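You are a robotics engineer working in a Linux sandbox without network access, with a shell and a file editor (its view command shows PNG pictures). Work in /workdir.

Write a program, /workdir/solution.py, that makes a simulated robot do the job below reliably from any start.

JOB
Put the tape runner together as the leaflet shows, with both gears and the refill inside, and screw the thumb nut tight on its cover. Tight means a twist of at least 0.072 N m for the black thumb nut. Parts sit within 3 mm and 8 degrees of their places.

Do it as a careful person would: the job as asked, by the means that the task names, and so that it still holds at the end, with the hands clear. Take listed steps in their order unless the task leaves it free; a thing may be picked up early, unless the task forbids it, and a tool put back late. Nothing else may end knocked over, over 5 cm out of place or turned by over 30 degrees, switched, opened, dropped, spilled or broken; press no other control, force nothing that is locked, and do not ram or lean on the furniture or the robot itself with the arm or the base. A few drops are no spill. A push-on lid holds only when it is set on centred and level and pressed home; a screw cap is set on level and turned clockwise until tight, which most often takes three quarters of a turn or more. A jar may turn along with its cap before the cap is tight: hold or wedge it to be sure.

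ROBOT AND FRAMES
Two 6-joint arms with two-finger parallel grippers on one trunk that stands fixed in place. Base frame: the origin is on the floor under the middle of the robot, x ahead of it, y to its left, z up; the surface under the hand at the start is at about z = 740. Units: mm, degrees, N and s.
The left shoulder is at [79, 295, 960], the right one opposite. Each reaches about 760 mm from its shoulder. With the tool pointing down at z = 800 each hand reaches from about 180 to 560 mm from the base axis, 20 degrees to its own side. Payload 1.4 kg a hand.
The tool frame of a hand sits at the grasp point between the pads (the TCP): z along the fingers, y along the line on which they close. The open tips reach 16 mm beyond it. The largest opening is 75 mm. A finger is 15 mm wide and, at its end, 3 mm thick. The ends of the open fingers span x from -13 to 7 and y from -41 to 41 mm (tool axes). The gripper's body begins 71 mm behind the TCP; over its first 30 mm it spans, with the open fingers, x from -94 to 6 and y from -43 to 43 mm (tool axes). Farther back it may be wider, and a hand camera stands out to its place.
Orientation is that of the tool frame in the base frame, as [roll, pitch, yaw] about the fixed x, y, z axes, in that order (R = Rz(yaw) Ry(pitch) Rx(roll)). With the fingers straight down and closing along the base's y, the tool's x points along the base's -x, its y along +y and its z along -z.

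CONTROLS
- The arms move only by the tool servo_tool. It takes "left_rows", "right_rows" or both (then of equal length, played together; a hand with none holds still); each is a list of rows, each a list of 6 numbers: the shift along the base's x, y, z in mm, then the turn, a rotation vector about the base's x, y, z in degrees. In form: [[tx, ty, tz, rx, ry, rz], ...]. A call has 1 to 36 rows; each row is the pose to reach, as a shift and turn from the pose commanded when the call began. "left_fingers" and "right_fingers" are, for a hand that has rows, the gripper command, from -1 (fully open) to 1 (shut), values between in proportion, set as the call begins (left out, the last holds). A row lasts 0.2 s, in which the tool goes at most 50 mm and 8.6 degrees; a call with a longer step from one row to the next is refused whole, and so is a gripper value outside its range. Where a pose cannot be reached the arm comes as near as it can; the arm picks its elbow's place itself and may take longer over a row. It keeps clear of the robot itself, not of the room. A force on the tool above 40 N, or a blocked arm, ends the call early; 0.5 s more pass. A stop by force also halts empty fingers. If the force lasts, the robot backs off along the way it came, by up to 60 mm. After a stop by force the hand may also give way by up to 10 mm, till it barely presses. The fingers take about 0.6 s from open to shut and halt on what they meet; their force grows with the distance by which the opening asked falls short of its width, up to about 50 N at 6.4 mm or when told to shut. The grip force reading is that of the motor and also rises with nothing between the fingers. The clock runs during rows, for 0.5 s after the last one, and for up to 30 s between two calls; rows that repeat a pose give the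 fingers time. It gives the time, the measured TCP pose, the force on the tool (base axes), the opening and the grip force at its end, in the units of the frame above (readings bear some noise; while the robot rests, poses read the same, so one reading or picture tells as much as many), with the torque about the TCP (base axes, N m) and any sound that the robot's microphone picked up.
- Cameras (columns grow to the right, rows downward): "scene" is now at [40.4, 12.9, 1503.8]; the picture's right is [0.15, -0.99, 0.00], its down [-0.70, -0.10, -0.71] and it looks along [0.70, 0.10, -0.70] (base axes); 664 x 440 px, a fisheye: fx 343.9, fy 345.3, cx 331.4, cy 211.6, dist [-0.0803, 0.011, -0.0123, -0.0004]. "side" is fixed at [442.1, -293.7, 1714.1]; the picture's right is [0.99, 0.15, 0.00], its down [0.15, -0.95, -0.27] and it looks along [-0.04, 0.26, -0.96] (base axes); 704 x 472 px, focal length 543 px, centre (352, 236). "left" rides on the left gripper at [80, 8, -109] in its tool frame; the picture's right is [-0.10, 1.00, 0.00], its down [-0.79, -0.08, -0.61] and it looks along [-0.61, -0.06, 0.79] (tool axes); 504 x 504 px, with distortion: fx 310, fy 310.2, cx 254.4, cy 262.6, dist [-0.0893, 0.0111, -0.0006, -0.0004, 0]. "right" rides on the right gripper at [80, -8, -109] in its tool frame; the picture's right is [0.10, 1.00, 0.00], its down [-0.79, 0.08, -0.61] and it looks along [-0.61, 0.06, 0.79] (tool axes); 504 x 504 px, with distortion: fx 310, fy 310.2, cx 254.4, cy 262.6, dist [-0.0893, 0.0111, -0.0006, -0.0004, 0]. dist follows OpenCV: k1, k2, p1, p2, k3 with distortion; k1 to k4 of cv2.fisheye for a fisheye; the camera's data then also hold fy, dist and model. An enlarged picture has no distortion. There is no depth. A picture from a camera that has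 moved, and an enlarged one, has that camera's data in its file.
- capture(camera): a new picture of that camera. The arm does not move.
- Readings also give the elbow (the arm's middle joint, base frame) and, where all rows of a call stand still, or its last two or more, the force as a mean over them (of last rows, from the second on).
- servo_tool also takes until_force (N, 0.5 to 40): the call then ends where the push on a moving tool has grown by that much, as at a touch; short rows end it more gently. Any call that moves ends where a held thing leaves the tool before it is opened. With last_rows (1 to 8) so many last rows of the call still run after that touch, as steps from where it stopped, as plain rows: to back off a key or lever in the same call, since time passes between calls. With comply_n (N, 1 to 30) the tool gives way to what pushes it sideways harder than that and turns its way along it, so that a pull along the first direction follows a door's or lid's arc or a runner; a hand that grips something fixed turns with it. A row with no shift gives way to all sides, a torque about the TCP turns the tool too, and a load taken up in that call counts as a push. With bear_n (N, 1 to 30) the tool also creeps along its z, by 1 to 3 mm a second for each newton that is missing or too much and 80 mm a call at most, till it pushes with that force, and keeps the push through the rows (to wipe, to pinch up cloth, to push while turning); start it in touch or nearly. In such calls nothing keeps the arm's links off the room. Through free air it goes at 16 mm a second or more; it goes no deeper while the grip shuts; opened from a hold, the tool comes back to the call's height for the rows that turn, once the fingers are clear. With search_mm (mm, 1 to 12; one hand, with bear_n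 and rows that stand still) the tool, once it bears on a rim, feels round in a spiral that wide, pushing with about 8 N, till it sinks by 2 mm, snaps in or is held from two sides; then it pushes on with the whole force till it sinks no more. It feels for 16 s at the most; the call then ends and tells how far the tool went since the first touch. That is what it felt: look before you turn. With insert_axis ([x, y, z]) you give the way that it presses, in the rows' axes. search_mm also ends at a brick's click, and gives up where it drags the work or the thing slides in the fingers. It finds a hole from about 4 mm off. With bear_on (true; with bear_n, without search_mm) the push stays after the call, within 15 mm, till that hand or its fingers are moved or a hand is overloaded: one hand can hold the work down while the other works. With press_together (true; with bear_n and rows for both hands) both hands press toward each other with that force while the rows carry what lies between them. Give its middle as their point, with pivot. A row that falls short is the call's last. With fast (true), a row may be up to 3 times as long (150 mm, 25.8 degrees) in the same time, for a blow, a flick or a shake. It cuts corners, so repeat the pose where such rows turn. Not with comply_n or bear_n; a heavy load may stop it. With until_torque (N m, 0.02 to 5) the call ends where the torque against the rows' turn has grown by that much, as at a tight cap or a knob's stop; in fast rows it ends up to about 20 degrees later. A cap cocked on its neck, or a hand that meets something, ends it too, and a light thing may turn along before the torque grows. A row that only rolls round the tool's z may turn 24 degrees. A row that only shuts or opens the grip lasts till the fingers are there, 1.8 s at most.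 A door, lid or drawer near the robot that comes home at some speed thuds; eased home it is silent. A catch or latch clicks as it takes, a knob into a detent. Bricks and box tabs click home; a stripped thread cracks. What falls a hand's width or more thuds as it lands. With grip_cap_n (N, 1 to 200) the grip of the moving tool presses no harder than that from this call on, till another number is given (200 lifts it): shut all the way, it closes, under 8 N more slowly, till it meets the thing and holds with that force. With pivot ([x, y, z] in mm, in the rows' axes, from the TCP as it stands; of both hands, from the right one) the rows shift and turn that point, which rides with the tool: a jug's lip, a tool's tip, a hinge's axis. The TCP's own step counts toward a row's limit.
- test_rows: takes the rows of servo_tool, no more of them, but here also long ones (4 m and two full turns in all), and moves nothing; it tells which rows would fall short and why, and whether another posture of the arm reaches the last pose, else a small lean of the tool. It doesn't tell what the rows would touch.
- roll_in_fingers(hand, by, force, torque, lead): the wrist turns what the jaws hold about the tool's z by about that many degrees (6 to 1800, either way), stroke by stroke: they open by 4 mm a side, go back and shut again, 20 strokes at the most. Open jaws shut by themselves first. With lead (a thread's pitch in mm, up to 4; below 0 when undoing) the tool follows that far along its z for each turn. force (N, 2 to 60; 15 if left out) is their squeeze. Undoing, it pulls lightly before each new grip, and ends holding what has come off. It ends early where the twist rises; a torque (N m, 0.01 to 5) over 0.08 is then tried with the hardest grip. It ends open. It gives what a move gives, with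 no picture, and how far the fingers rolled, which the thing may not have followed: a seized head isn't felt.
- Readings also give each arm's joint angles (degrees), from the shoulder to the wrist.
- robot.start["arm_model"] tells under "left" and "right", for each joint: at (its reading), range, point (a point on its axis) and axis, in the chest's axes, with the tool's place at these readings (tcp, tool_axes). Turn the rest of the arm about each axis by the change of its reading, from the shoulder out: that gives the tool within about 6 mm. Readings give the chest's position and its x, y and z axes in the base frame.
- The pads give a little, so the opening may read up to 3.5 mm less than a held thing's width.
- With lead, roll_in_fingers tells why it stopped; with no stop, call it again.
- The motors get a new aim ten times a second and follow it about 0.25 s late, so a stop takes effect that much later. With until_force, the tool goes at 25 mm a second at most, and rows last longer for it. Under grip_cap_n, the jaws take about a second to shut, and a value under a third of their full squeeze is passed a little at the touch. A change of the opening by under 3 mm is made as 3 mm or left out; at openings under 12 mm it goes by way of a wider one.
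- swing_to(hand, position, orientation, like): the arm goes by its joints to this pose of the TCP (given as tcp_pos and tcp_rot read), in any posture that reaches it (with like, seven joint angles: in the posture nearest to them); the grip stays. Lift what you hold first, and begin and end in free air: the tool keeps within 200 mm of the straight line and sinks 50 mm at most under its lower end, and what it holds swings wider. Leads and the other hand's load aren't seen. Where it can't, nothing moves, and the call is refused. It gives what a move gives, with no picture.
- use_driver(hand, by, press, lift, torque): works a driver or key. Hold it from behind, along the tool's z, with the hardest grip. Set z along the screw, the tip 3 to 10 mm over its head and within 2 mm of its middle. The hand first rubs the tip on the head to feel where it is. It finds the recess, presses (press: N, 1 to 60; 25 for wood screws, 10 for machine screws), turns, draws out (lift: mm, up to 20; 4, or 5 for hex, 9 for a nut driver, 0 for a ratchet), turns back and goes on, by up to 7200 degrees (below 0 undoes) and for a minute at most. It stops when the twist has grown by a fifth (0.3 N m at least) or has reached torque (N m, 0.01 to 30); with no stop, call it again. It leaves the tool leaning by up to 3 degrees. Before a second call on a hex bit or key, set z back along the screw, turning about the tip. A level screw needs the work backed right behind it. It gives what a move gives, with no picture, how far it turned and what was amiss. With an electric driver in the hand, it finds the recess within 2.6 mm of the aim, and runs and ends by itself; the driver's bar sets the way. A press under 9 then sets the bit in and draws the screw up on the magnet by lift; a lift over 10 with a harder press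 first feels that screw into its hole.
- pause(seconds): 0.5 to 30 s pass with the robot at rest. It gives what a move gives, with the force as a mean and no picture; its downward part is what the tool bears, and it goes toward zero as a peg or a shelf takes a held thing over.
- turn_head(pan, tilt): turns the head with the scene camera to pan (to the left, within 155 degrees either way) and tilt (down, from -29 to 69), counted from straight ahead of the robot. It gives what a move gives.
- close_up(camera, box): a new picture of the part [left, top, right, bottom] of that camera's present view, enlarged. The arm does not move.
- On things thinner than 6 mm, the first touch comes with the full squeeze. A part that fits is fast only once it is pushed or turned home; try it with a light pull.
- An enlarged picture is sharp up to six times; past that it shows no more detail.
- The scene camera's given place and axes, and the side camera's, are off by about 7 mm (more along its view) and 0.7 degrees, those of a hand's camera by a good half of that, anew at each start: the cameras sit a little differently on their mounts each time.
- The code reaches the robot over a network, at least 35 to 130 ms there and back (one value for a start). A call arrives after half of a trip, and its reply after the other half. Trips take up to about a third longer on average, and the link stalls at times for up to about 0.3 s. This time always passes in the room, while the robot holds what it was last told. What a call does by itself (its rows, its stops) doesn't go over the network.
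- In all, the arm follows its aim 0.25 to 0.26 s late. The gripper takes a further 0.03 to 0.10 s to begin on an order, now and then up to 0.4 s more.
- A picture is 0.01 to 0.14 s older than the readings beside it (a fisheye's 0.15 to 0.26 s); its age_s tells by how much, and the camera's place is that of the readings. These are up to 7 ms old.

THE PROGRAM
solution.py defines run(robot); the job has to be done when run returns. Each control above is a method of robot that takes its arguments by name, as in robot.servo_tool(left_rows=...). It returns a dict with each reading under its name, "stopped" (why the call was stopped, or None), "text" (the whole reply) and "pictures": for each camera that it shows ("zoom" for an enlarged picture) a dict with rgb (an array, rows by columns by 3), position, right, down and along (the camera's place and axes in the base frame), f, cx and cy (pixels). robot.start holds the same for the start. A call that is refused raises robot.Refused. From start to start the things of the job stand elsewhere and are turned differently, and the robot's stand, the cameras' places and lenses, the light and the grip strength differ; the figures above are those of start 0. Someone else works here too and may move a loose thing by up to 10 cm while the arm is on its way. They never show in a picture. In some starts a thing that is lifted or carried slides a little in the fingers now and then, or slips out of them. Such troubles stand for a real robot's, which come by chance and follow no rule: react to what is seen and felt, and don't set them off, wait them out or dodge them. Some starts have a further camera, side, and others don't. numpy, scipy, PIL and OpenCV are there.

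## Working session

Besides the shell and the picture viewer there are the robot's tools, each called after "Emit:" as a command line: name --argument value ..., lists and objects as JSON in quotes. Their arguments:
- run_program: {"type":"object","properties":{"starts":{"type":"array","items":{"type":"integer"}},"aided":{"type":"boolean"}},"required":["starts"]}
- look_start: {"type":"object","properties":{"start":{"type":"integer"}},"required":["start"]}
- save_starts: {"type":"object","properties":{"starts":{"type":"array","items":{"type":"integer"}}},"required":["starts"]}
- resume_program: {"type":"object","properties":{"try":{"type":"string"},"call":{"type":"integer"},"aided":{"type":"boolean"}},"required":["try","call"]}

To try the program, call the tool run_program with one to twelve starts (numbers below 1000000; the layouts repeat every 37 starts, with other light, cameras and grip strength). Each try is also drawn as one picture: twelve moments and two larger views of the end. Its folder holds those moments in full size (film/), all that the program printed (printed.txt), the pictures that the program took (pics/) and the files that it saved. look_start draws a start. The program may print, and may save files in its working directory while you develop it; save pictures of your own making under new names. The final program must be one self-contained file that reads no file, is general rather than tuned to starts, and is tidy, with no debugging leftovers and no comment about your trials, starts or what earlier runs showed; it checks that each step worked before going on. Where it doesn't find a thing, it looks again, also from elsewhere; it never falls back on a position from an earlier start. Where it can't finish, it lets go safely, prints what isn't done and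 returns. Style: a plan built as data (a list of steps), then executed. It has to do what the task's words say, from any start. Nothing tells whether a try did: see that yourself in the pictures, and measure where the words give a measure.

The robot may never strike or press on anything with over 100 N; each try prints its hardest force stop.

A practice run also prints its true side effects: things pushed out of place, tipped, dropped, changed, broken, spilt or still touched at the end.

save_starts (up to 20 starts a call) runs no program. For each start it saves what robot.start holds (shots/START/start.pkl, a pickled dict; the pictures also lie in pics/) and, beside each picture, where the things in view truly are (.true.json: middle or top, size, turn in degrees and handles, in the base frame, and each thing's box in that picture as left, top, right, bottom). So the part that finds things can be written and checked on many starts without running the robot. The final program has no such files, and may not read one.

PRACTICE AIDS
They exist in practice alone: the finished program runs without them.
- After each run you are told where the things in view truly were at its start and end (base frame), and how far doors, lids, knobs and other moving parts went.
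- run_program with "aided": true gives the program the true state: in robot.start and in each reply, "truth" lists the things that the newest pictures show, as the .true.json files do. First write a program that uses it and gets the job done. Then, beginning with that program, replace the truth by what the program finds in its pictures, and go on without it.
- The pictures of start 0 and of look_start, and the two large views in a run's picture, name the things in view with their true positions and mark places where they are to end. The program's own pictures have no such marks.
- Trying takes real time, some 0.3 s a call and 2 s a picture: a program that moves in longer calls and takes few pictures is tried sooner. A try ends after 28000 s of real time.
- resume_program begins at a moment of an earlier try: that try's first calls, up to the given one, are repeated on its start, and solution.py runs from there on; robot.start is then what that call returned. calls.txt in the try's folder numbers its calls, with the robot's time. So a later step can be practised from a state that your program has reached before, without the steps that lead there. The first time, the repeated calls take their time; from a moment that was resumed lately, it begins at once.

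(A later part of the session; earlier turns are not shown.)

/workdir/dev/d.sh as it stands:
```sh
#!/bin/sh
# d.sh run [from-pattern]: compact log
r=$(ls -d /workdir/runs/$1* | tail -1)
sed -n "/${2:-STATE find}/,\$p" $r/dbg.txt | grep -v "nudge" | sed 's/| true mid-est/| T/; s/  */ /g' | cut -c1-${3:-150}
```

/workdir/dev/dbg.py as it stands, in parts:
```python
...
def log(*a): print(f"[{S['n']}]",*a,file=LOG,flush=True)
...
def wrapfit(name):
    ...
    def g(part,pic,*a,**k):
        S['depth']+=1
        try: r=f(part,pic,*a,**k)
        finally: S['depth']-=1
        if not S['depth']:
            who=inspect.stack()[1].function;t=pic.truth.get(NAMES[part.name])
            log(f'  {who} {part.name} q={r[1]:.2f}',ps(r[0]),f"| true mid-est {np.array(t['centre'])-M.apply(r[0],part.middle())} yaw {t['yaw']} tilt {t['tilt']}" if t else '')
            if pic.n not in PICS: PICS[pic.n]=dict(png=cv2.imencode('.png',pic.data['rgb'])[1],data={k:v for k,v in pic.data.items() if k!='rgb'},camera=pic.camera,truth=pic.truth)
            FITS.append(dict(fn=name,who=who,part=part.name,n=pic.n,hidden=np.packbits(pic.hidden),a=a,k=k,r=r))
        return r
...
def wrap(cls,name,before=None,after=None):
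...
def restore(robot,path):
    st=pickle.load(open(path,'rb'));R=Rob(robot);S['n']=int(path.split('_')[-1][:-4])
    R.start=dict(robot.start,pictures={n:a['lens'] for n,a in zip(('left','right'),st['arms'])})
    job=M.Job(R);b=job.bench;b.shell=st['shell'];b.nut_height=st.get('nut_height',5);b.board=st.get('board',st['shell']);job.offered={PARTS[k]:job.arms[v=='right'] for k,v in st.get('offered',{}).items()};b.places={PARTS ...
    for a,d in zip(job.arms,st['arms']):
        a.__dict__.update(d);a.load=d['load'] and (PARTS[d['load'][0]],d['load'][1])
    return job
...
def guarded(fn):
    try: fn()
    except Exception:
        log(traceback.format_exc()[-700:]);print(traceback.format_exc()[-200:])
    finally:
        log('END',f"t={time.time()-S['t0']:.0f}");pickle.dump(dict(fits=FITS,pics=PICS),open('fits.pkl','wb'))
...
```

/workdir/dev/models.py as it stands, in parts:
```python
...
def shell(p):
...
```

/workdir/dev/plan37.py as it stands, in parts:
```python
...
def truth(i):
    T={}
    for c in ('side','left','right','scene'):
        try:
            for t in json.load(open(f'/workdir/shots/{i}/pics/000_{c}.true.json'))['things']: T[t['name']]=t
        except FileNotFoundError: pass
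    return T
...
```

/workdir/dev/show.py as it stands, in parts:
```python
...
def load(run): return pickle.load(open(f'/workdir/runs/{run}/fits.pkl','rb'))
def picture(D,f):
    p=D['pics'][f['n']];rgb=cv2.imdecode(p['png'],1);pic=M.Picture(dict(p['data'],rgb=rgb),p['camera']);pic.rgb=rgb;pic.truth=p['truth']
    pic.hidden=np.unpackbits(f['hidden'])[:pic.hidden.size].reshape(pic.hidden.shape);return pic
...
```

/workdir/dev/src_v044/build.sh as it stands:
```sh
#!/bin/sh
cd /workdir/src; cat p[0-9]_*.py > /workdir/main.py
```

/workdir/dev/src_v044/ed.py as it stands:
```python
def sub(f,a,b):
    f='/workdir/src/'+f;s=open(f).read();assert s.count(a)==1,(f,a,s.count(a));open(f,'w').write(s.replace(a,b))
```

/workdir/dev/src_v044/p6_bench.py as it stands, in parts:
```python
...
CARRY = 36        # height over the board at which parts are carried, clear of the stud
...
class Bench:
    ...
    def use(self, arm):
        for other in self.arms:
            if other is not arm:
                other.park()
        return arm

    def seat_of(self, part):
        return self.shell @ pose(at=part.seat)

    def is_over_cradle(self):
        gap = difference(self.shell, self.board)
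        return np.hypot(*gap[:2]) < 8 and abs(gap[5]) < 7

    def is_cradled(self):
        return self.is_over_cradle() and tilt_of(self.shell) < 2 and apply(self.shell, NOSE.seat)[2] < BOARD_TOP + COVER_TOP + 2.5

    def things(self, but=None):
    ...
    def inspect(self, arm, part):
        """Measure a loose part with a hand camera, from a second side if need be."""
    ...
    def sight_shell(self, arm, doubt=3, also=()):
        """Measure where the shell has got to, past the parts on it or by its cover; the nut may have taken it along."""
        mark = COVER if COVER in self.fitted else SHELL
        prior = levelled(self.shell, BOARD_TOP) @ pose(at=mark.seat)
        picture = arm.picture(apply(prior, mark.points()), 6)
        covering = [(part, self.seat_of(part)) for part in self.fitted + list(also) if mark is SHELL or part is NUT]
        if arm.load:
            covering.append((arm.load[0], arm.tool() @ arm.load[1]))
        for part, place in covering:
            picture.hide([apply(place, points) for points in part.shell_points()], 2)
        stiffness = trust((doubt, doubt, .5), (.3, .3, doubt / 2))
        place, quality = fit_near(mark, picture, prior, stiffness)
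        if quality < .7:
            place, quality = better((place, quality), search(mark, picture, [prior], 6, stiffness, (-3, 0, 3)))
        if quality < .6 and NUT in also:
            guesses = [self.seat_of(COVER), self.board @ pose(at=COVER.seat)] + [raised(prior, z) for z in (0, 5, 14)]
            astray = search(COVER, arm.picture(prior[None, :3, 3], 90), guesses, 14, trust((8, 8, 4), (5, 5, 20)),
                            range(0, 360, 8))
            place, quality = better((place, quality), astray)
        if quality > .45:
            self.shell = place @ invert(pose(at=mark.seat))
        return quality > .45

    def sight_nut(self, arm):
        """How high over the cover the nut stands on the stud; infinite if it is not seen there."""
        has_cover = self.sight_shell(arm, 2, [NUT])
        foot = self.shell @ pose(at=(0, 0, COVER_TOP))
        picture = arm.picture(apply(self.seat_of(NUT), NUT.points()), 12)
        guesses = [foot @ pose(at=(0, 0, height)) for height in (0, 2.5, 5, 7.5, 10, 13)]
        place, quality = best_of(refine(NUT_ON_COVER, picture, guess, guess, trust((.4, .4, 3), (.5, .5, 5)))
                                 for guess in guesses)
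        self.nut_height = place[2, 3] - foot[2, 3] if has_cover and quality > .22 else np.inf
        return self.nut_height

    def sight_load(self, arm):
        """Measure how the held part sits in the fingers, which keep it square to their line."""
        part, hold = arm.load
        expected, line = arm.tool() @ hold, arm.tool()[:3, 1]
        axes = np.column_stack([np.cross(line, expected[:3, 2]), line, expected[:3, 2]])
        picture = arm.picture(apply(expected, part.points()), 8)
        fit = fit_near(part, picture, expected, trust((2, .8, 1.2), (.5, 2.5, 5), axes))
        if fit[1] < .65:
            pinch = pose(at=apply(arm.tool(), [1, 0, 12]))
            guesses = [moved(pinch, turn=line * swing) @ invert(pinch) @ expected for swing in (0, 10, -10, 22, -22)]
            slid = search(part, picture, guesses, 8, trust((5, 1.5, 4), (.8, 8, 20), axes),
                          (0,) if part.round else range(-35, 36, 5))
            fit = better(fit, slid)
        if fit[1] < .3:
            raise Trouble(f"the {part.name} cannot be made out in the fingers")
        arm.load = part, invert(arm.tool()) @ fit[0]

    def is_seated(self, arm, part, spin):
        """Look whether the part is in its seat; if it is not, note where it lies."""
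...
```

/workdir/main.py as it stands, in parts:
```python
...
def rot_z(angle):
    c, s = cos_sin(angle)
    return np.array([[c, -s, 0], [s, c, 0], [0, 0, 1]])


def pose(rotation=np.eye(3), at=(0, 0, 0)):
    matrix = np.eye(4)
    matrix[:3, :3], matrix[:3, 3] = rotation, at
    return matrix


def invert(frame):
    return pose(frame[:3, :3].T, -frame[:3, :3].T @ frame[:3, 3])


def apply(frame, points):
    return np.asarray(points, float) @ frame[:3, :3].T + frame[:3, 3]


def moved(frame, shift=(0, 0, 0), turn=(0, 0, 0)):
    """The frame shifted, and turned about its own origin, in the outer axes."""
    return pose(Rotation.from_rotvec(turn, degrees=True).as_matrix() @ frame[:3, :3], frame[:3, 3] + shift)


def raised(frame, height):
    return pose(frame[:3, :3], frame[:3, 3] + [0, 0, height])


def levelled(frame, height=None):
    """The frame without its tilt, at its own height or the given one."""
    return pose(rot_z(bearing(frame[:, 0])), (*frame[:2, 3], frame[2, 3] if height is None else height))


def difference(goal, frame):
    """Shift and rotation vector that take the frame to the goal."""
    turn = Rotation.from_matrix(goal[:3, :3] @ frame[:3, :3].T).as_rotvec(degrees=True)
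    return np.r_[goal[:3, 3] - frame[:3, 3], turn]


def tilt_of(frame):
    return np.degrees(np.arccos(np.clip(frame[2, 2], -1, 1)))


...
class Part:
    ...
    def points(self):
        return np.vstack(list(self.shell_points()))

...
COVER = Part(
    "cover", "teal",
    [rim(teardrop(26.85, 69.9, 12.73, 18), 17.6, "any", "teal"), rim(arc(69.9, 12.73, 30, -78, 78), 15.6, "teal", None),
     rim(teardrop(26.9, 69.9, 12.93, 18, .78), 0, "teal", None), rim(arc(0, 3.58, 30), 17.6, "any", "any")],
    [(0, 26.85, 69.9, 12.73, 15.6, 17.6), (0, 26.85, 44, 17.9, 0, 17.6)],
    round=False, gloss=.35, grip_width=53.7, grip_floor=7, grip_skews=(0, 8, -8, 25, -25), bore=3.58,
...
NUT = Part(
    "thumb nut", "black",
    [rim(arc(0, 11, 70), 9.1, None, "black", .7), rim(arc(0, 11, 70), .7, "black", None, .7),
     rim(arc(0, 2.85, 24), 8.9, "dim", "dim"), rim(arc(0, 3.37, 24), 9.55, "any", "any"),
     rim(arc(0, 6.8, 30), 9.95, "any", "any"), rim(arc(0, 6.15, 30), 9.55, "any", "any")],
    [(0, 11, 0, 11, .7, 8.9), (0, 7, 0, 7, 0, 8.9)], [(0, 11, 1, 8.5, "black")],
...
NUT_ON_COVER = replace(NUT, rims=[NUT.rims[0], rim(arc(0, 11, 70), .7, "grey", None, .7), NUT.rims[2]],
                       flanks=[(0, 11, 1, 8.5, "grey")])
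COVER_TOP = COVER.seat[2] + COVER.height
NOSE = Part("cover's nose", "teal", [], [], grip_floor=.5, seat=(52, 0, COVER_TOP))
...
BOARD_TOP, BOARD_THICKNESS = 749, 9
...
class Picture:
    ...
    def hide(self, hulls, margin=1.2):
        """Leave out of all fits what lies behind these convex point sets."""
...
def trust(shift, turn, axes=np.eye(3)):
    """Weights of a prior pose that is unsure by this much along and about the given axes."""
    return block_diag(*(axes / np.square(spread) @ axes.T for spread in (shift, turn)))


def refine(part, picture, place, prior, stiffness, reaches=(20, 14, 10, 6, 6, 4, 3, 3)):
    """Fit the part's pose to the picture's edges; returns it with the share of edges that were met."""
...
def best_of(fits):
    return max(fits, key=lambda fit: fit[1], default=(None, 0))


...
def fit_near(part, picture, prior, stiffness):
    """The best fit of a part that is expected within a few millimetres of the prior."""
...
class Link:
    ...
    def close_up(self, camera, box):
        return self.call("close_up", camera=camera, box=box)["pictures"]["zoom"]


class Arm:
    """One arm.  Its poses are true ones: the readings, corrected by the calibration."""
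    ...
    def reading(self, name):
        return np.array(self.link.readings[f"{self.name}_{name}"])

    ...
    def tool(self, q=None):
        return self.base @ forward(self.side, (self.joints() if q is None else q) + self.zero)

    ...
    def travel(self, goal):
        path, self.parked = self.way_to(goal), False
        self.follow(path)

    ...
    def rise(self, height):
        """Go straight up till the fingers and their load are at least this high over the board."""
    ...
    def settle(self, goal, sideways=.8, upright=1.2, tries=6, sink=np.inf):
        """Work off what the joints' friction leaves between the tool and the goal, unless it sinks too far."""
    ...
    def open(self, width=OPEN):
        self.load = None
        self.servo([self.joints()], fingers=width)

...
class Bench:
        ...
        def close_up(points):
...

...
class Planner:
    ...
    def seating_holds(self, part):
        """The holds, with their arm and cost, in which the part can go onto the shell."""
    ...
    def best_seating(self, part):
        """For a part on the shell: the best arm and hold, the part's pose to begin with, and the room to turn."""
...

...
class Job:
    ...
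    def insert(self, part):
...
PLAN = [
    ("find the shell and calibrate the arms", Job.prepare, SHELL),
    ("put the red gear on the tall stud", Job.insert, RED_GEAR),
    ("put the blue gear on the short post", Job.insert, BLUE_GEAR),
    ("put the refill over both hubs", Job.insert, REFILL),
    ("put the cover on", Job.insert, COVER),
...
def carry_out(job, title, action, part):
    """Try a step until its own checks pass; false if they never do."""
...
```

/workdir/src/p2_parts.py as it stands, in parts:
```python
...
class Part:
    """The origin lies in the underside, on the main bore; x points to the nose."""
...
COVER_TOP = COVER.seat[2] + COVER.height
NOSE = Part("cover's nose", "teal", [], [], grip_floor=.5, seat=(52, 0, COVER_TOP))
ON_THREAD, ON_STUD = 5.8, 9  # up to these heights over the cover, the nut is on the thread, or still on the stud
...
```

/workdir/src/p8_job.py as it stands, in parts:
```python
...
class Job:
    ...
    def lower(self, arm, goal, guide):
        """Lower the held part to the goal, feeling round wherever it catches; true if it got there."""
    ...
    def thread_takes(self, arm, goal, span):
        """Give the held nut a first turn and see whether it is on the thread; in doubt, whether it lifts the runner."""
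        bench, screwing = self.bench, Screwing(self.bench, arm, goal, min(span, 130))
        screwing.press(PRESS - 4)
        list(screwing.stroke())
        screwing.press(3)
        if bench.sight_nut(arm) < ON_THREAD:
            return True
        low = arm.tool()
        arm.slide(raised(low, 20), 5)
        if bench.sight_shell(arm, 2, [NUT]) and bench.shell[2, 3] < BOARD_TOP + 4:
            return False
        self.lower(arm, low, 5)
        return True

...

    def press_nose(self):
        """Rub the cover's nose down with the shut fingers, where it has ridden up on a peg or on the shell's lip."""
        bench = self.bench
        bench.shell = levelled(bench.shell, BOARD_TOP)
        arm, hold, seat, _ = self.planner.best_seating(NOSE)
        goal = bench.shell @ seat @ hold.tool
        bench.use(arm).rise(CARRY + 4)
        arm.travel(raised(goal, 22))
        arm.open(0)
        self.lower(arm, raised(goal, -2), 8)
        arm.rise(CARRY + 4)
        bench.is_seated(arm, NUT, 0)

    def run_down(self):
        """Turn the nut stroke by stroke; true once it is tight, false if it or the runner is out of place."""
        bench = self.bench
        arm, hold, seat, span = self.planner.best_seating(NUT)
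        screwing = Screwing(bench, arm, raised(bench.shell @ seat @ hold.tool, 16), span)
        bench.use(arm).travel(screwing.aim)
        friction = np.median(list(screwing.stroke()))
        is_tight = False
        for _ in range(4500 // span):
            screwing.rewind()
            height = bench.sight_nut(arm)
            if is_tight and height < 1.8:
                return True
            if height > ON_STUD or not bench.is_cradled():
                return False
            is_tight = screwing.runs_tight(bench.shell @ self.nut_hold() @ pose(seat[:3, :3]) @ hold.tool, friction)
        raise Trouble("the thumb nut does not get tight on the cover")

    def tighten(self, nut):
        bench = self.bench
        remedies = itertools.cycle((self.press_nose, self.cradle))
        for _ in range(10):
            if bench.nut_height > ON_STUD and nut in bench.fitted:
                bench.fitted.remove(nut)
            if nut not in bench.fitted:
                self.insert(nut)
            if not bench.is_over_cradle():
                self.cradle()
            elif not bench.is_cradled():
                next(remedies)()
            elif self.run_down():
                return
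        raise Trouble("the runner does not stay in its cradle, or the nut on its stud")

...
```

```bash
cd /workdir; cat > dev/nutfit2.py <<'E'
import sys,glob,pickle;sys.path.insert(0,'/workdir/dev')
from show import *
np.set_printoptions(precision=1,suppress=True)
rows=[]
for d in sorted(glob.glob('/workdir/runs/049*')):
    run=d.split('/')[-1];D=load(run);n=0
    for f in D['fits']:
        if f['who']!='sight_nut' or f['part']!='thumb nut': continue
        n+=1
        if f['r'][1]>.55 and n>3: continue
        if n>14: continue
        pic=picture(D,f);guess=f['a'][0]
        # the cover's foot: the guess's axis
        cov=max((g for g in D['fits'] if g['part']=='cover' and f['n']-2<=g['n']<f['n']),key=lambda g:g['r'][1])['r'][0]
        foot=cov@M.pose(at=(0,0,17.6));out=[]
        for feet,tr in (([foot],M.trust((.4,.4,3),(.5,.5,5))),([foot,M.levelled(foot)],M.trust((.4,.4,3),(.5,.5,5))),([foot,M.levelled(foot)],M.trust((1,1,3),(.5,.5,5)))):
            gs=[ft@M.pose(at=(0,0,h)) for ft in feet for h in (0,2.5,5,7.5,10,13)]
            p,q=M.best_of(M.refine(M.NUT_ON_COVER,pic,g,g,tr) for g in gs);out.append(f"{p[2,3]-foot[2,3]:5.1f}/{q:.2f}")
        t=pic.truth.get('black thumb nut');c=pic.truth.get('teal runner cover')
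        print(run[-3:],f['n'],*out,'| tilt %.0f'%M.tilt_of(cov),t and t['centre'][2],c and (c['centre'][2],c['tilt']))
E
python3 dev/nutfit2.py | awk '{print}' | head -70
```

```text
149 375   3.5/0.08   4.0/0.11   2.8/0.46 | tilt 5 779.0 (764.0, 5)
149 435  -2.6/0.32  -2.6/0.32  -2.3/0.33 | tilt 2 782.0 (768.0, 13)
149 445   2.3/0.31   2.1/0.34   1.1/0.44 | tilt 11 782.0 (768.0, 15)
149 489   1.4/0.18   0.8/0.53   1.2/0.56 | tilt 6 780.0 (767.0, 6)
149 495   1.4/0.10   0.8/0.41   1.5/0.54 | tilt 6 780.0 (767.0, 6)
149 552   5.4/0.32   4.8/0.33   2.3/0.59 | tilt 5 783.0 (770.0, 5)
149 561   2.8/0.10   2.5/0.12   2.5/0.47 | tilt 4 783.0 (767.0, 4)
149 569  12.4/0.08  12.4/0.08   1.3/0.46 | tilt 4 783.0 (767.0, 4)
149 599   2.7/0.37   2.7/0.37   2.3/0.41 | tilt 5 783.0 (767.0, 4)
149 658   4.5/0.50   4.5/0.50   3.9/0.70 | tilt 3 780.0 (764.0, 4)
151 399   5.0/0.76   5.0/0.76   5.1/0.74 | tilt 0 779.0 (760.0, 0)
151 407   5.1/0.82   5.1/0.82   4.9/0.83 | tilt 0 779.0 (760.0, 0)
151 416   5.1/0.78   5.1/0.78   4.9/0.78 | tilt 0 779.0 (760.0, 0)
151 558   2.5/0.47   2.5/0.47   2.5/0.56 | tilt 0 776.0 (760.0, 0)
155 488   3.1/0.09   3.7/0.12   2.6/0.70 | tilt 4 779.0 (764.0, 5)
155 525   0.4/0.35   0.4/0.35   0.7/0.35 | tilt 3 782.0 (769.0, 11)
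155 535   1.6/0.32   0.3/0.42   0.6/0.74 | tilt 8 782.0 (768.0, 11)
155 600  -0.7/0.27  -0.7/0.27   0.3/0.43 | tilt 5 782.0 (769.0, 5)
155 669   0.2/0.06   0.2/0.06  13.1/0.07 | tilt 2 783.0 (768.0, 18)
155 675   2.9/0.07   2.8/0.10   3.1/0.34 | tilt 11 783.0 (768.0, 18)
155 741   6.9/0.06   1.6/0.58   2.0/0.66 | tilt 6 780.0 (767.0, 7)
155 830   0.0/0.00   5.0/0.00   5.0/0.00 | tilt 0 778.0 (763.0, 6)
158 382   5.4/0.69   5.4/0.70   5.5/0.70 | tilt 0 779.0 (761.0, 0)
158 390   5.3/0.62   5.3/0.62   5.3/0.64 | tilt 0 779.0 (760.0, 0)
158 399   4.9/0.82   4.9/0.82   4.9/0.81 | tilt 0 779.0 (760.0, 0)
158 502   3.4/0.50   3.4/0.52   3.3/0.57 | tilt 0 777.0 (760.0, 0)
158 531   2.8/0.49   2.8/0.52   2.8/0.59 | tilt 0 776.0 (760.0, 0)
166 413   6.0/0.38   4.3/0.61   3.5/0.86 | tilt 4 779.0 (764.0, 5)
166 439   4.3/0.39   4.1/0.53   2.7/0.97 | tilt 4 779.0 (764.0, 4)
166 474   5.6/0.92   5.6/0.92   5.1/0.93 | tilt 0 779.0 (760.0, 0)
167 372   7.4/0.42   7.4/0.42   8.0/0.60 | tilt 0 782.0 (764.0, 0)
167 392   5.8/0.69   5.8/0.69   5.8/0.68 | tilt 0 779.0 (760.0, 0)
167 399   5.5/0.84   5.5/0.84   5.4/0.85 | tilt 0 779.0 (760.0, 0)
167 475   4.9/0.55   4.9/0.55   4.9/0.56 | tilt 0 779.0 (760.0, 0)
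167 484   4.8/0.52   4.8/0.53   4.8/0.55 | tilt 0 778.0 (760.0, 0)
173 378   5.1/0.69   5.2/0.71   5.5/0.75 | tilt 0 779.0 (760.0, 0)
173 386   5.1/0.62   5.1/0.63   5.0/0.62 | tilt 0 779.0 (760.0, 0)
173 394   5.2/0.79   5.2/0.79   5.2/0.78 | tilt 0 779.0 (760.0, 0)
182 421   6.9/0.14   6.9/0.14   9.9/0.38 | tilt 0 781.0 (760.0, 0)
182 447   4.8/0.82   4.7/0.82   4.8/0.84 | tilt 0 779.0 (760.0, 0)
182 455   4.8/0.94   4.8/0.94   4.9/0.93 | tilt 0 779.0 (760.0, 0)
```

```bash
cd /workdir; cat > solution.py <<'E'
def run(robot):
    r=robot.close_up(camera='left',box=[100,100,400,400])
E
sh dev/d.sh 049_start166 "STATE put the cover" 120 | grep "lower\|twist\|NUT" | head -8
```

```text
[387] lower ['left'] t=503
[404] lower -> True
[406] twist 0.030 at 30 [0.1 1.3 0.1] 20.1 [ 0. -0.8 4. ]
[407] twist 0.050 at 60 [-0.5 0.7 -0.2] 20.1 [-8.5 3.2 2.1]
[408] twist 0.110 at 90 [0.6 0.6 0.1] 20.1 [ 2.7 -1. 4.4]
[409] twist 0.110 at 120 [1.2 0.7 0. ] 19.9 [ 5.4 -1.5 2.2]
[413] NUT h=6.0 q=0.38 ([531.0, 102.0, 779.0], 93.0, 1) ([529.0, 75.0, 764.0], -94.0, 5)
[416] lower ['left'] t=602
```

Emit:
resume_program --try "049_start149" --call 366

```text
start 149: the program ran to its end; ended at 470 s after 1 calls; force stops 0; side effects: tr nut is still touched; picture: runs/051_start149/film.png
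truly, at the start (base frame, mm): large red gear middle [359.0, 141.0, 756.0], turned 165.0 degrees; small blue gear middle [397.0, -254.0, 747.0], turned -143.0 degrees; tape refill middle [549.0, 152.0, 745.0], turned -96.0 degrees; teal runner cover middle [510.0, -111.0, 758.0], turned -55.0 degrees; black thumb nut middle [313.0, 59.0, 754.0], turned -23.0 degrees; runner parts board middle [395.0, 80.0, 747.0], turned -90.0 degrees; grey runner shell middle [430.0, 76.0, 762.0], turned -90.0 degrees; tape runner leaflet middle [708.0, 76.0, 873.0], turned -96.0 degrees
truly, at the end (base frame, mm): large red gear middle [430.0, 104.0, 759.0], turned 131.0 degrees; small blue gear middle [430.0, 73.0, 759.0], turned 154.0 degrees; tape refill middle [431.0, 69.0, 760.0], turned -88.0 degrees; teal runner cover middle [434.0, 77.0, 764.0], turned -84.0 degrees; black thumb nut middle [430.0, 104.0, 779.0], turned 39.0 degrees; grey runner shell middle [430.0, 76.0, 763.0], turned -91.0 degrees; runner parts board middle [395.0, 80.0, 747.0], turned -90.0 degrees; tape runner leaflet middle [708.0, 76.0, 873.0], turned -96.0 degrees; red foam heart middle [537.0, -489.0, 754.0], turned -90.0 degrees; foam sticker f middle [540.0, -423.0, 754.0], turned -90.0 degrees; foam sticker o middle [540.0, -555.0, 754.0], turned -90.0 degrees; foam sticker c middle [618.0, -489.0, 754.0], turned -90.0 degrees; foam sticker p middle [618.0, -423.0, 754.0], turned -90.0 degrees; foam sticker n middle [618.0, -555.0, 754.0], turned -90.0 degrees
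```

```bash
cd /workdir/src; python3 - <<'E'
from ed import sub
sub('p6_bench.py','''        guesses = [foot @ pose(at=(0, 0, height)) for height in (0, 2.5, 5, 7.5, 10, 13)]
        place, quality = best_of(refine(NUT_ON_COVER, picture, guess, guess, trust((.4, .4, 3), (.5, .5, 5)))
                                 for guess in guesses)
''','''        axes = [foot] + [levelled(foot)] * int(tilt_of(foot) > 1.5)
        guesses = [axis @ pose(at=(0, 0, height)) for axis in axes for height in (0, 2.5, 5, 7.5, 10, 13)]
        place, quality = best_of(refine(NUT_ON_COVER, picture, guess, guess, trust((1, 1, 3), (.5, .5, 5)))
                                 for guess in guesses)
''')
sub('p6_bench.py','if quality < .6 and NUT in also:','if quality < .75 and NUT in also:')
sub('p6_bench.py','''    def sight_load(self, arm):''','''    def stayed_behind(self, arm, before):
        """Whether the runner has stayed where it was, rather than come along with the hand from this pose."""
        still = self.seat_of(COVER)
        picture = arm.picture(apply(still, COVER.points()), 15)
        picture.hide([apply(arm.tool() @ arm.load[1], NUT.points())], 2)
        stays, follows = (fit_near(COVER, picture, prior, trust((1.5, 1.5, .5), (1, 1, 2)))[1]
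                          for prior in (still, arm.tool() @ invert(before) @ still))
        return stays > max(.5, follows + .1)

    def sight_load(self, arm):''')
sub('p8_job.py','''        arm.slide(raised(low, 20), 5)
        if bench.sight_shell(arm, 2, [NUT]) and bench.shell[2, 3] < BOARD_TOP + 4:
            return False
''','''        arm.slide(raised(low, 22), 5)
        if bench.stayed_behind(arm, low):
            return False
''')
s=open('p8_job.py').read()
a=s.index('    def press_nose');b=s.index('    def run_down')
s=s[:a]+'''    def press_nose(self):
        """Rub the cover's nose into line and down, where it has ridden up on a peg or on the shell's lip."""
        bench, lying = self.bench, self.bench.shell
        bench.shell = pose(bench.board[:3, :3], (*lying[:2, 3], BOARD_TOP))
        arm, hold, seat, _ = self.planner.best_seating(NOSE)
        goal = bench.shell @ seat @ hold.tool
        touch = pose(goal[:3, :3], (lying @ seat @ hold.tool)[:3, 3])
        onward = bench.board[:3, 1] * np.sign(bench.board[:3, 1] @ difference(goal, touch)[:3])
        bench.use(arm).rise(CARRY + 4)
        arm.travel(raised(touch, 22))
        arm.open(0)
        self.lower(arm, raised(touch, -2), 4)
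        for beyond in (5, -3, 0):
            arm.slide(moved(goal, onward * beyond - [0, 0, 2]), 3)
        arm.rise(CARRY + 4)
        bench.is_seated(arm, NUT, 0)

'''+s[b:]
open('p8_job.py','w').write(s)
sub('p6_bench.py','''        return np.hypot(*gap[:2]) < 8 and abs(gap[5]) < 7
''','''        return np.hypot(*gap[:2]) < 8 and abs(gap[5]) < 16
''')
sub('p6_bench.py','''        return self.is_over_cradle() and tilt_of(self.shell) < 2 and apply(self.shell, NOSE.seat)[2] < BOARD_TOP + COVER_TOP + 2.5
''','''        return self.is_over_cradle() and abs(difference(self.shell, self.board)[5]) < 7 and tilt_of(self.shell) < 2 \\
            and apply(self.shell, NOSE.seat)[2] < BOARD_TOP + COVER_TOP + 2.5
''')
E
sh build.sh; cd ..; cat > dev/mend.py <<'E'
from dbg import *
def tline():
    return '; '.join(f"{k.split()[-1]} {[int(x) for x in t['centre']]} {t['yaw']:.0f}/{t['tilt']}" for k,t in S['truth'].items() if k.split()[-1] in('cover','nut','shell'))
wrap(M.Bench,'is_seated',after=lambda r,s,*a:log('  MEND',tline(),'over',s.is_over_cradle(),'cradled',s.is_cradled()))
_sl=M.Arm.slide
def slide(s,*a,**k):
    r=_sl(s,*a,**k)
    if inspect.stack()[1].function=='press_nose': log('   slide',M.difference(s.tool(),a[0])[:3],s.reading('ft_force'))
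    return r
M.Arm.slide=slide
class Done(Exception): pass
def fin(s): log('RUNDOWN');raise Done
M.Job.run_down=fin
def mend(robot,state,call):
    def go():
        job=restore(robot,state);S['n']=call;b=job.bench
        for a in job.arms: a.parked=a.parked and a.name!='left';a.load=None
        if M.NUT not in b.fitted: b.fitted.append(M.NUT);del b.places[M.NUT]
        arm=job.offered[M.NUT]=job.arms[0];arm.open(32);arm.slide(M.raised(arm.tool(),15));arm.rise(M.CARRY)
        b.is_seated(arm,M.NUT,0)
        try: M.carry_out(job,*M.PLAN[-1])
        except Done: pass
    guarded(go)
E
cat > solution.py <<'E'
import sys; sys.path.insert(0,'/workdir/dev')
from mend import *
def run(robot):
    t=robot.start['time_s']
    for d,st,c in (('049_start149',326,372),('049_start155',433,485),('049_start166',352,410),('049_start155',535,592)):
        T={int(l.split()[0]):float(l.split()[1]) for l in open(f'/workdir/runs/{d}/calls.txt') if l[0].isdigit()}
        if abs(T[c]-t)<.06: return mend(robot,f'/workdir/runs/{d}/state_{st}.pkl',c)
    print('no match')
E
```

```text
(no output)
```

Emit:
resume_program --try "049_start149" --call 372 --aided true

```text
start 149: the program ran to its end; ended at 527 s after 37 calls; force stops 0; side effects: none; picture: runs/052_start149/film.png
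truly, at the start (base frame, mm): large red gear middle [359.0, 141.0, 756.0], turned 165.0 degrees; small blue gear middle [397.0, -254.0, 747.0], turned -143.0 degrees; tape refill middle [549.0, 152.0, 745.0], turned -96.0 degrees; teal runner cover middle [510.0, -111.0, 758.0], turned -55.0 degrees; black thumb nut middle [313.0, 59.0, 754.0], turned -23.0 degrees; runner parts board middle [395.0, 80.0, 747.0], turned -90.0 degrees; grey runner shell middle [430.0, 76.0, 762.0], turned -90.0 degrees; tape runner leaflet middle [708.0, 76.0, 873.0], turned -96.0 degrees
truly, at the end (base frame, mm): tape refill middle [431.0, 67.0, 760.0], turned -88.0 degrees; teal runner cover middle [431.0, 75.0, 763.0], turned -90.0 degrees; black thumb nut middle [431.0, 103.0, 779.0], turned -82.0 degrees; grey runner shell middle [430.0, 75.0, 762.0], turned -92.0 degrees; runner parts board middle [395.0, 80.0, 747.0], turned -90.0 degrees; tape runner leaflet middle [708.0, 76.0, 873.0], turned -96.0 degrees; red foam heart middle [537.0, -489.0, 754.0], turned -90.0 degrees; foam sticker f middle [540.0, -423.0, 754.0], turned -90.0 degrees; foam sticker o middle [540.0, -555.0, 754.0], turned -90.0 degrees; foam sticker c middle [618.0, -489.0, 754.0], turned -90.0 degrees; foam sticker p middle [618.0, -423.0, 754.0], turned -90.0 degrees; foam sticker n middle [618.0, -555.0, 754.0], turned -90.0 degrees
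Trying to screw the thumb nut tight: the left arm fell short.
```

Emit:
resume_program --try "049_start155" --call 485 --aided true

```text
start 155: the program ran to its end; ended at 613 s after 0 calls; force stops 0; side effects: tr nut is still touched; picture: runs/053_start155/film.png
truly, at the start (base frame, mm): large red gear middle [407.0, 15.0, 756.0], turned 177.0 degrees; small blue gear middle [318.0, -60.0, 756.0], turned -3.0 degrees; tape refill middle [564.0, 206.0, 754.0], turned 130.0 degrees; teal runner cover middle [588.0, 44.0, 755.0], turned -92.0 degrees; black thumb nut middle [394.0, 110.0, 754.0], turned 87.0 degrees; runner parts board middle [445.0, 80.0, 747.0], turned -90.0 degrees; grey runner shell middle [480.0, 76.0, 762.0], turned -90.0 degrees
truly, at the end (base frame, mm): tape refill middle [479.0, 68.0, 760.0], turned -91.0 degrees; teal runner cover middle [478.0, 76.0, 764.0], turned -94.0 degrees; black thumb nut middle [480.0, 103.0, 779.0], turned 30.0 degrees; grey runner shell middle [480.0, 75.0, 762.0], turned -91.0 degrees; runner parts board middle [445.0, 80.0, 747.0], turned -90.0 degrees; tape runner leaflet middle [773.0, 165.0, 873.0], turned -83.0 degrees; red foam heart middle [587.0, -489.0, 754.0], turned -90.0 degrees; foam sticker f middle [590.0, -423.0, 754.0], turned -90.0 degrees; foam sticker o middle [590.0, -555.0, 754.0], turned -90.0 degrees
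no match
```

```bash
cd /workdir; sed 's/| true mid-est/| T/; s/  */ /g' runs/052_start149/dbg.txt | cut -c1-150 | head -50; sed -i 's/abs(T\[c\]-t)<.06/abs(T[c]-t)<30/' solution.py; grep -h "^372 \|^485 \|^410 \|^592 " runs/049_start1{49,55,66}/calls.txt | cut -c1-40
```

```text
[379] sight_shell cover q=0.28 [435.2 99.9 751.2] yaw -89.7 tilt 0.0 | T [-1.3 5. 4. ] yaw -84.0 tilt 5
[379] sight_shell cover q=0.25 [435.1 99.9 751.2] yaw -86.9 tilt 0.0 | T [-2.7 4.9 4. ] yaw -84.0 tilt 5
[380] sight_shell cover q=0.94 [433.1 99.5 753.6] yaw -83.1 tilt 5.2 | T [-3.1 4.7 0.5] yaw -84.0 tilt 5
[381] NUT h=2.4 q=0.79 ([431.0, 104.0, 779.0], -81.0, 0) ([434.0, 77.0, 764.0], -84.0, 5)
[381] SEATED thumb nut True
[381] MEND cover [434, 77, 764] -84/5; nut [431, 104, 779] -81/0; shell [430, 76, 762] -92/0 over True cradled False
[381] tighten ['thumb nut'] t=34
[381] press_nose [] t=34
[383] lower ['left'] t=37
[384] nudge [-3.4 -0.2 -5. 0.6 0.7 -0.6] -> [-0.4 1.8 23.7 -0.1 -0.1 0.2] [-5.8 4. 0.2]
[385] nudge [ 0.3 -1.6 -5. 0.1 0.1 -0.1] -> [-1.8 0.6 19. 0. 0.1 0.1] [-3.4 4.1 0.9]
[386] nudge [ 1.5 -0.5 -5. -0. -0.1 -0.1] -> [-1.1 -0.5 13.8 0.1 0.2 -0. ] [-2.4 1.8 -0.5]
[387] nudge [ 0.9 0.4 -4.9 -0. -0.2 0. ] -> [ 1.1 -2.1 10.4 -0.2 -0.1 -0. ] [ 7.1 -4.5 0.3]
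[388] nudge [-0.9 1.8 -2. 0.1 0.1 0. ] -> [-0.5 -1.1 5.7 -0. 0.1 -0. ] [-5.9 4.9 0.5]
[389] nudge [ 0.4 0.9 1.9 0. -0.1 0. ] -> [-0.3 -0.5 5.8 -0. 0.1 -0.1] [ 3.6 -2.5 -0.8]
[390] nudge [ 0.2 0.5 1.8 0. -0.1 0.1] -> [-0.2 -0.3 6.8 0.1 0.2 -0.1] [-9.9 4.9 -0.7]
[390] settle [ 0.2 0.3 1.2 -0.1 -0.2 0.1]
[391] nudge [ 0.1 0.2 -3. -0.1 -0.1 0. ] -> [ 0.2 -0.6 6.4 -0. -0. -0.1] [ 0.3 -0.9 1. ]
[392] nudge [-0.1 0.3 -3. 0. 0. 0. ] -> [ 1.3 -1.3 5.9 -0.2 -0.3 -0.1] [ 7.6 -4.8 0.7]
[393] nudge [-0.7 0.6 -3. 0.1 0.1 0.1] -> [ 0.3 -0.5 3.2 -0.1 -0.2 -0. ] [ 3.4 -2.2 0.4]
[394] nudge [-0.2 0.3 -3. 0. 0.1 0. ] -> [ 0.5 -0.5 2.8 -0.1 -0.2 -0.1] [ 0.1 -0.4 2.9]
[395] nudge [-0.2 0.3 -3. 0. 0.1 0.1] -> [ 0.3 -0.4 2.3 -0.2 -0.4 -0.1] [ 1.7 -3.1 3.4]
[396] nudge [-0.1 0.2 -2.9 0.1 0.2 0. ] -> [ 0.4 -0.5 1.9 -0. -0.1 -0.1] [-8.7 4.4 2.9]
[397] nudge [-2.2 0.9 0. 0. 0. 1. ] -> [-0.1 -0.8 1.9 -0.1 -0.3 0.6] [ 1.9 -1.6 4.8]
[398] nudge [ 4.1 -2.2 0. 0. 0.1 -2.1] -> [ 0.7 -0.5 2. -0. 0.1 -0.7] [-2.5 2.9 3. ]
[399] nudge [-3.5 4.1 0. 0. -0. 0.7] -> [ 0.1 -0.3 2. -0.3 -0.4 -0.6] [ 5.4 -4.5 3.5]
[400] nudge [ 1.9 -5.3 0. 0.1 0.1 2. ] -> [ 0.5 -1.4 2.4 0.2 0. 1.2] [ 5.3 -3.2 3.2]
[401] nudge [-0.5 3. 6.7 0. 0. -1.5] -> [ 0.3 -0.4 3.1 0.3 0.2 0.3] [ 2.7 -2.8 0.5]
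[401] lower -> True
[402] slide [12.3 1.7 6.1] [ 2.9 -0.6 4.8]
[403] slide [3.8 0.2 6.4] [1.2 0.5 5.6]
[404] slide [6. 0.6 5.5] [ 1.4 -0.3 7.6]
[405] TROUBLE the left arm fell short
[405] follow gap [15.4 -4.1 19.7 -1.5 -3. 0.2] [2.9 0.1 0.8]
[405] recover [] t=83
[409] tighten ['thumb nut'] t=90
[409] RUNDOWN
[409] END t=90
372 478.8 s servo_tool
410 520.0 s servo_tool
485 615.6 s test_rows
592 738.0 s servo_tool
372 470.9 s servo_tool
410 524.0 s close_up
485 612.4 s servo_tool
592 739.1 s servo_tool
372 500.6 s servo_tool
410 544.5 s servo_tool
485 630.3 s close_up
592 786.8 s servo_tool
```

```bash
cd /workdir/src; python3 - <<'E'
from ed import sub
s=open('p8_job.py').read()
a=s.index('    def press_nose');b=s.index('    def run_down')
s=s[:a]+'''    def sweep_nose(self):
        """Lead the cover's nose to and fro between loose fingers, so that it drops off a peg or the shell's lip."""
        bench, lying = self.bench, levelled(self.bench.shell, BOARD_TOP)
        arm, hold, seat, _ = self.planner.best_seating(NOSE)
        astride = lying @ seat @ hold.tool
        bench.use(arm).rise(CARRY + 4)
        arm.travel(raised(astride, CARRY))
        arm.open(NOSE.grip_width + 14)
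        arm.slide(raised(astride, 18))
        arm.settle(raised(astride, 18), 1.5, 3, 3)
        arm.slide(astride, 5)
        arm.open(NOSE.grip_width + 4)
        side = np.sign(difference(bench.board, lying)[5])
        for turn in (side * 7, -side * 7, 0):
            goal = pose(bench.board[:3, :3] @ rot_z(turn), lying[:3, 3]) @ seat @ hold.tool
            arm.slide(pose(astride[:3, :3], goal[:3, 3]), 1.5)
        arm.open(NOSE.grip_width + 14)
        arm.rise(CARRY + 4)
        bench.is_seated(arm, NUT, 0)

'''+s[b:]
s=s.replace('self.press_nose','self.sweep_nose')
open('p8_job.py','w').write(s)
sub('p2_parts.py','''NOSE = Part("cover's nose", "teal", [], [], grip_floor=.5, seat=(52, 0, COVER_TOP))''',
'''NOSE = Part("cover's nose", "teal", [], [], round=False, grip_width=36, grip_floor=-7, grip_skews=(0, 10, -10),
            seat=(54, 0, COVER_TOP))''')
E
sh build.sh; cd ..; sed -i 's/press_nose/sweep_nose/' dev/mend.py dev/s.py; cat > dev/nose37.py <<'E'
import sys;sys.path.insert(0,'/workdir/dev')
from plan37 import *
seen=set()
for i in range(37):
    job=bench(i);b=job.bench;k=tuple(b.board[:2,3].round(-1))
    if k in seen: continue
    seen.add(k);b.fitted=list(b.places);b.places={};o=[]
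    for yaw in (0,12,-12):
        b.shell=b.board@M.pose(M.rot_z(yaw));ops=sorted(job.planner.seating_holds(M.NOSE),key=lambda o:o[0])
        o.append(ops and f"{len(ops)} {ops[0][1].name[0]} {ops[0][2].lean} {ops[0][2].skew} c{ops[0][0]:.1f}")
    print(i,b.board[:2,3],o)
E
python3 dev/nose37.py
```

```text
0 [442.2  94.8] ['12 l 10 0 c0.4', '14 l 10 0 c0.4', '17 l 10 0 c0.5']
1 [430. 104.] ['33 l 0 0 c0.3', '31 l 0 0 c0.2', '39 l 0 0 c0.3']
2 [430.   4.] ['33 r 0 0 c0.3', '39 r 0 0 c0.3', '33 r 0 0 c0.2']
3 [530.  54.] ['12 l 30 0 c3.7', '8 l 30 0 c3.4', '15 l -14 0 c2.2']
4 [530. 104.] ['16 l 20 0 c2.0', '10 l 20 0 c2.1', '26 l 0 0 c1.0']
5 [480.  54.] ['30 l 10 0 c1.6', '22 l 20 0 c1.6', '32 r 10 0 c0.6']
6 [430.  54.] ['34 l 0 0 c0.4', '37 r 0 0 c0.5', '37 r 0 0 c0.3']
7 [480. 104.] ['29 l 10 0 c0.6', '19 l 10 0 c0.6', '37 l 0 0 c0.4']
8 [380. 104.] ['35 l 0 0 c0.3', '36 l 0 0 c0.2', '39 l 0 0 c0.3']
9 [430. -46.] ['33 r 0 0 c0.3', '40 r 0 0 c0.4', '30 r 0 0 c0.2']
11 [430. 154.] ['33 l 0 0 c0.3', '28 l 0 0 c0.3', '39 l 0 0 c0.4']
12 [480.   4.] ['29 r 10 0 c0.6', '35 r 10 0 c0.7', '29 r 10 0 c0.6']
13 [530. 154.] ['21 l 10 0 c1.0', '15 l 20 0 c1.7', '32 l 0 0 c0.5']
15 [530.   4.] ['16 r 20 0 c2.0', '11 r -14 -10 c3.7', '14 r 20 0 c1.6']
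21 [480. 154.] ['30 l 0 0 c0.3', '18 l 0 0 c0.3', '38 l 0 0 c0.4']
22 [480. -46.] ['30 r 0 0 c0.3', '36 r 0 0 c0.4', '21 r 0 0 c0.3']
```

```bash
cd /workdir; ls; cat solution.py; ls dev src runs | head -150; wc -l src/*.py main.py
```

```text
__pycache__
dev
kin0.py
main.py
mont.py
pics
runs
sheet.py
shots
solution.py
solution.py.bak
src
start0
summ.py
v
import sys; sys.path.insert(0,'/workdir/dev')
from mend import *
def run(robot):
    t=robot.start['time_s']
    for d,st,c in (('049_start149',326,372),('049_start155',433,485),('049_start166',352,410),('049_start155',535,592)):
        T={int(l.split()[0]):float(l.split()[1]) for l in open(f'/workdir/runs/{d}/calls.txt') if l[0].isdigit()}
        if abs(T[c]-t)<30: return mend(robot,f'/workdir/runs/{d}/state_{st}.pkl',c)
    print('no match')
dev:
__pycache__
a10.py
a7.py
a7b.py
a7c.py
a7d.py
a7e.py
a7f.py
a8.py
a9.py
b1.py
b2.py
base.py
bundle.py
d.sh
dbg.py
drag37.py
drift.py
drift2.py
explore.py
explore2.py
explore3.py
geo.py
geo_shell.py
hard.py
kp.py
lag1.py
lows.py
mend.py
models.py
nose37.py
nsheet.py
nut1.py
nut2.py
nut3.py
nut4.py
nut5.py
nut6.py
nut7.py
nutfit2.py
pinch.py
pinch_test.py
plan37.py
play.py
range.py
replay.py
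replay2.py
replay3.py
s.py
scale.py
show.py
src_v019
src_v028
src_v034
src_v044
t1.py
topview.py
tr.py
vis.py
watch.py
zerr.py

runs:
003_start10
004_start19
005_start8
006_start16
007_start35
007_start8
008_start8
009_start37
009_start38
009_start39
010_start38
011_start39
011_start45
011_start53
012_start39
012_start41
012_start48
012_start49
012_start53
013_start53
014_start53
015_start53
016_start53
017_start53
018_start39
018_start45
018_start49
018_start53
019_start39
019_start41
019_start45
019_start49
020_start49
021_start49
022_start49
023_start49
024_start49
025_start49
026_start49
027_start39
028_start15
028_start4
028_start6
028_start82
029_start4
030_start4
031_start4
032_start15
033_start15
034_start0
034_start14
034_start17
034_start22
034_start25
034_start3
034_start5
034_start9
035_start25
036_start3
037_start25
038_start9
039_start3
040_start25
041_start1
041_start18
041_start19
041_start26
041_start40
041_start55
041_start56
041_start7
042_start40
043_start19
044_start40
045_start11
045_start12
045_start13
045_start2
046_start40
047_start111
047_start112
047_start114
047_start116
047_start129
047_start130
047_start136
     2 src/ed.py
    83 src/p1_geometry.py
   170 src/p2_parts.py
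   223 src/p3_vision.py
   285 src/p4_arm.py
    66 src/p5_calibration.py
   256 src/p6_bench.py
   134 src/p7_planning.py
   350 src/p8_job.py
    37 src/p9_run.py
  1604 main.py
  3210 total
```

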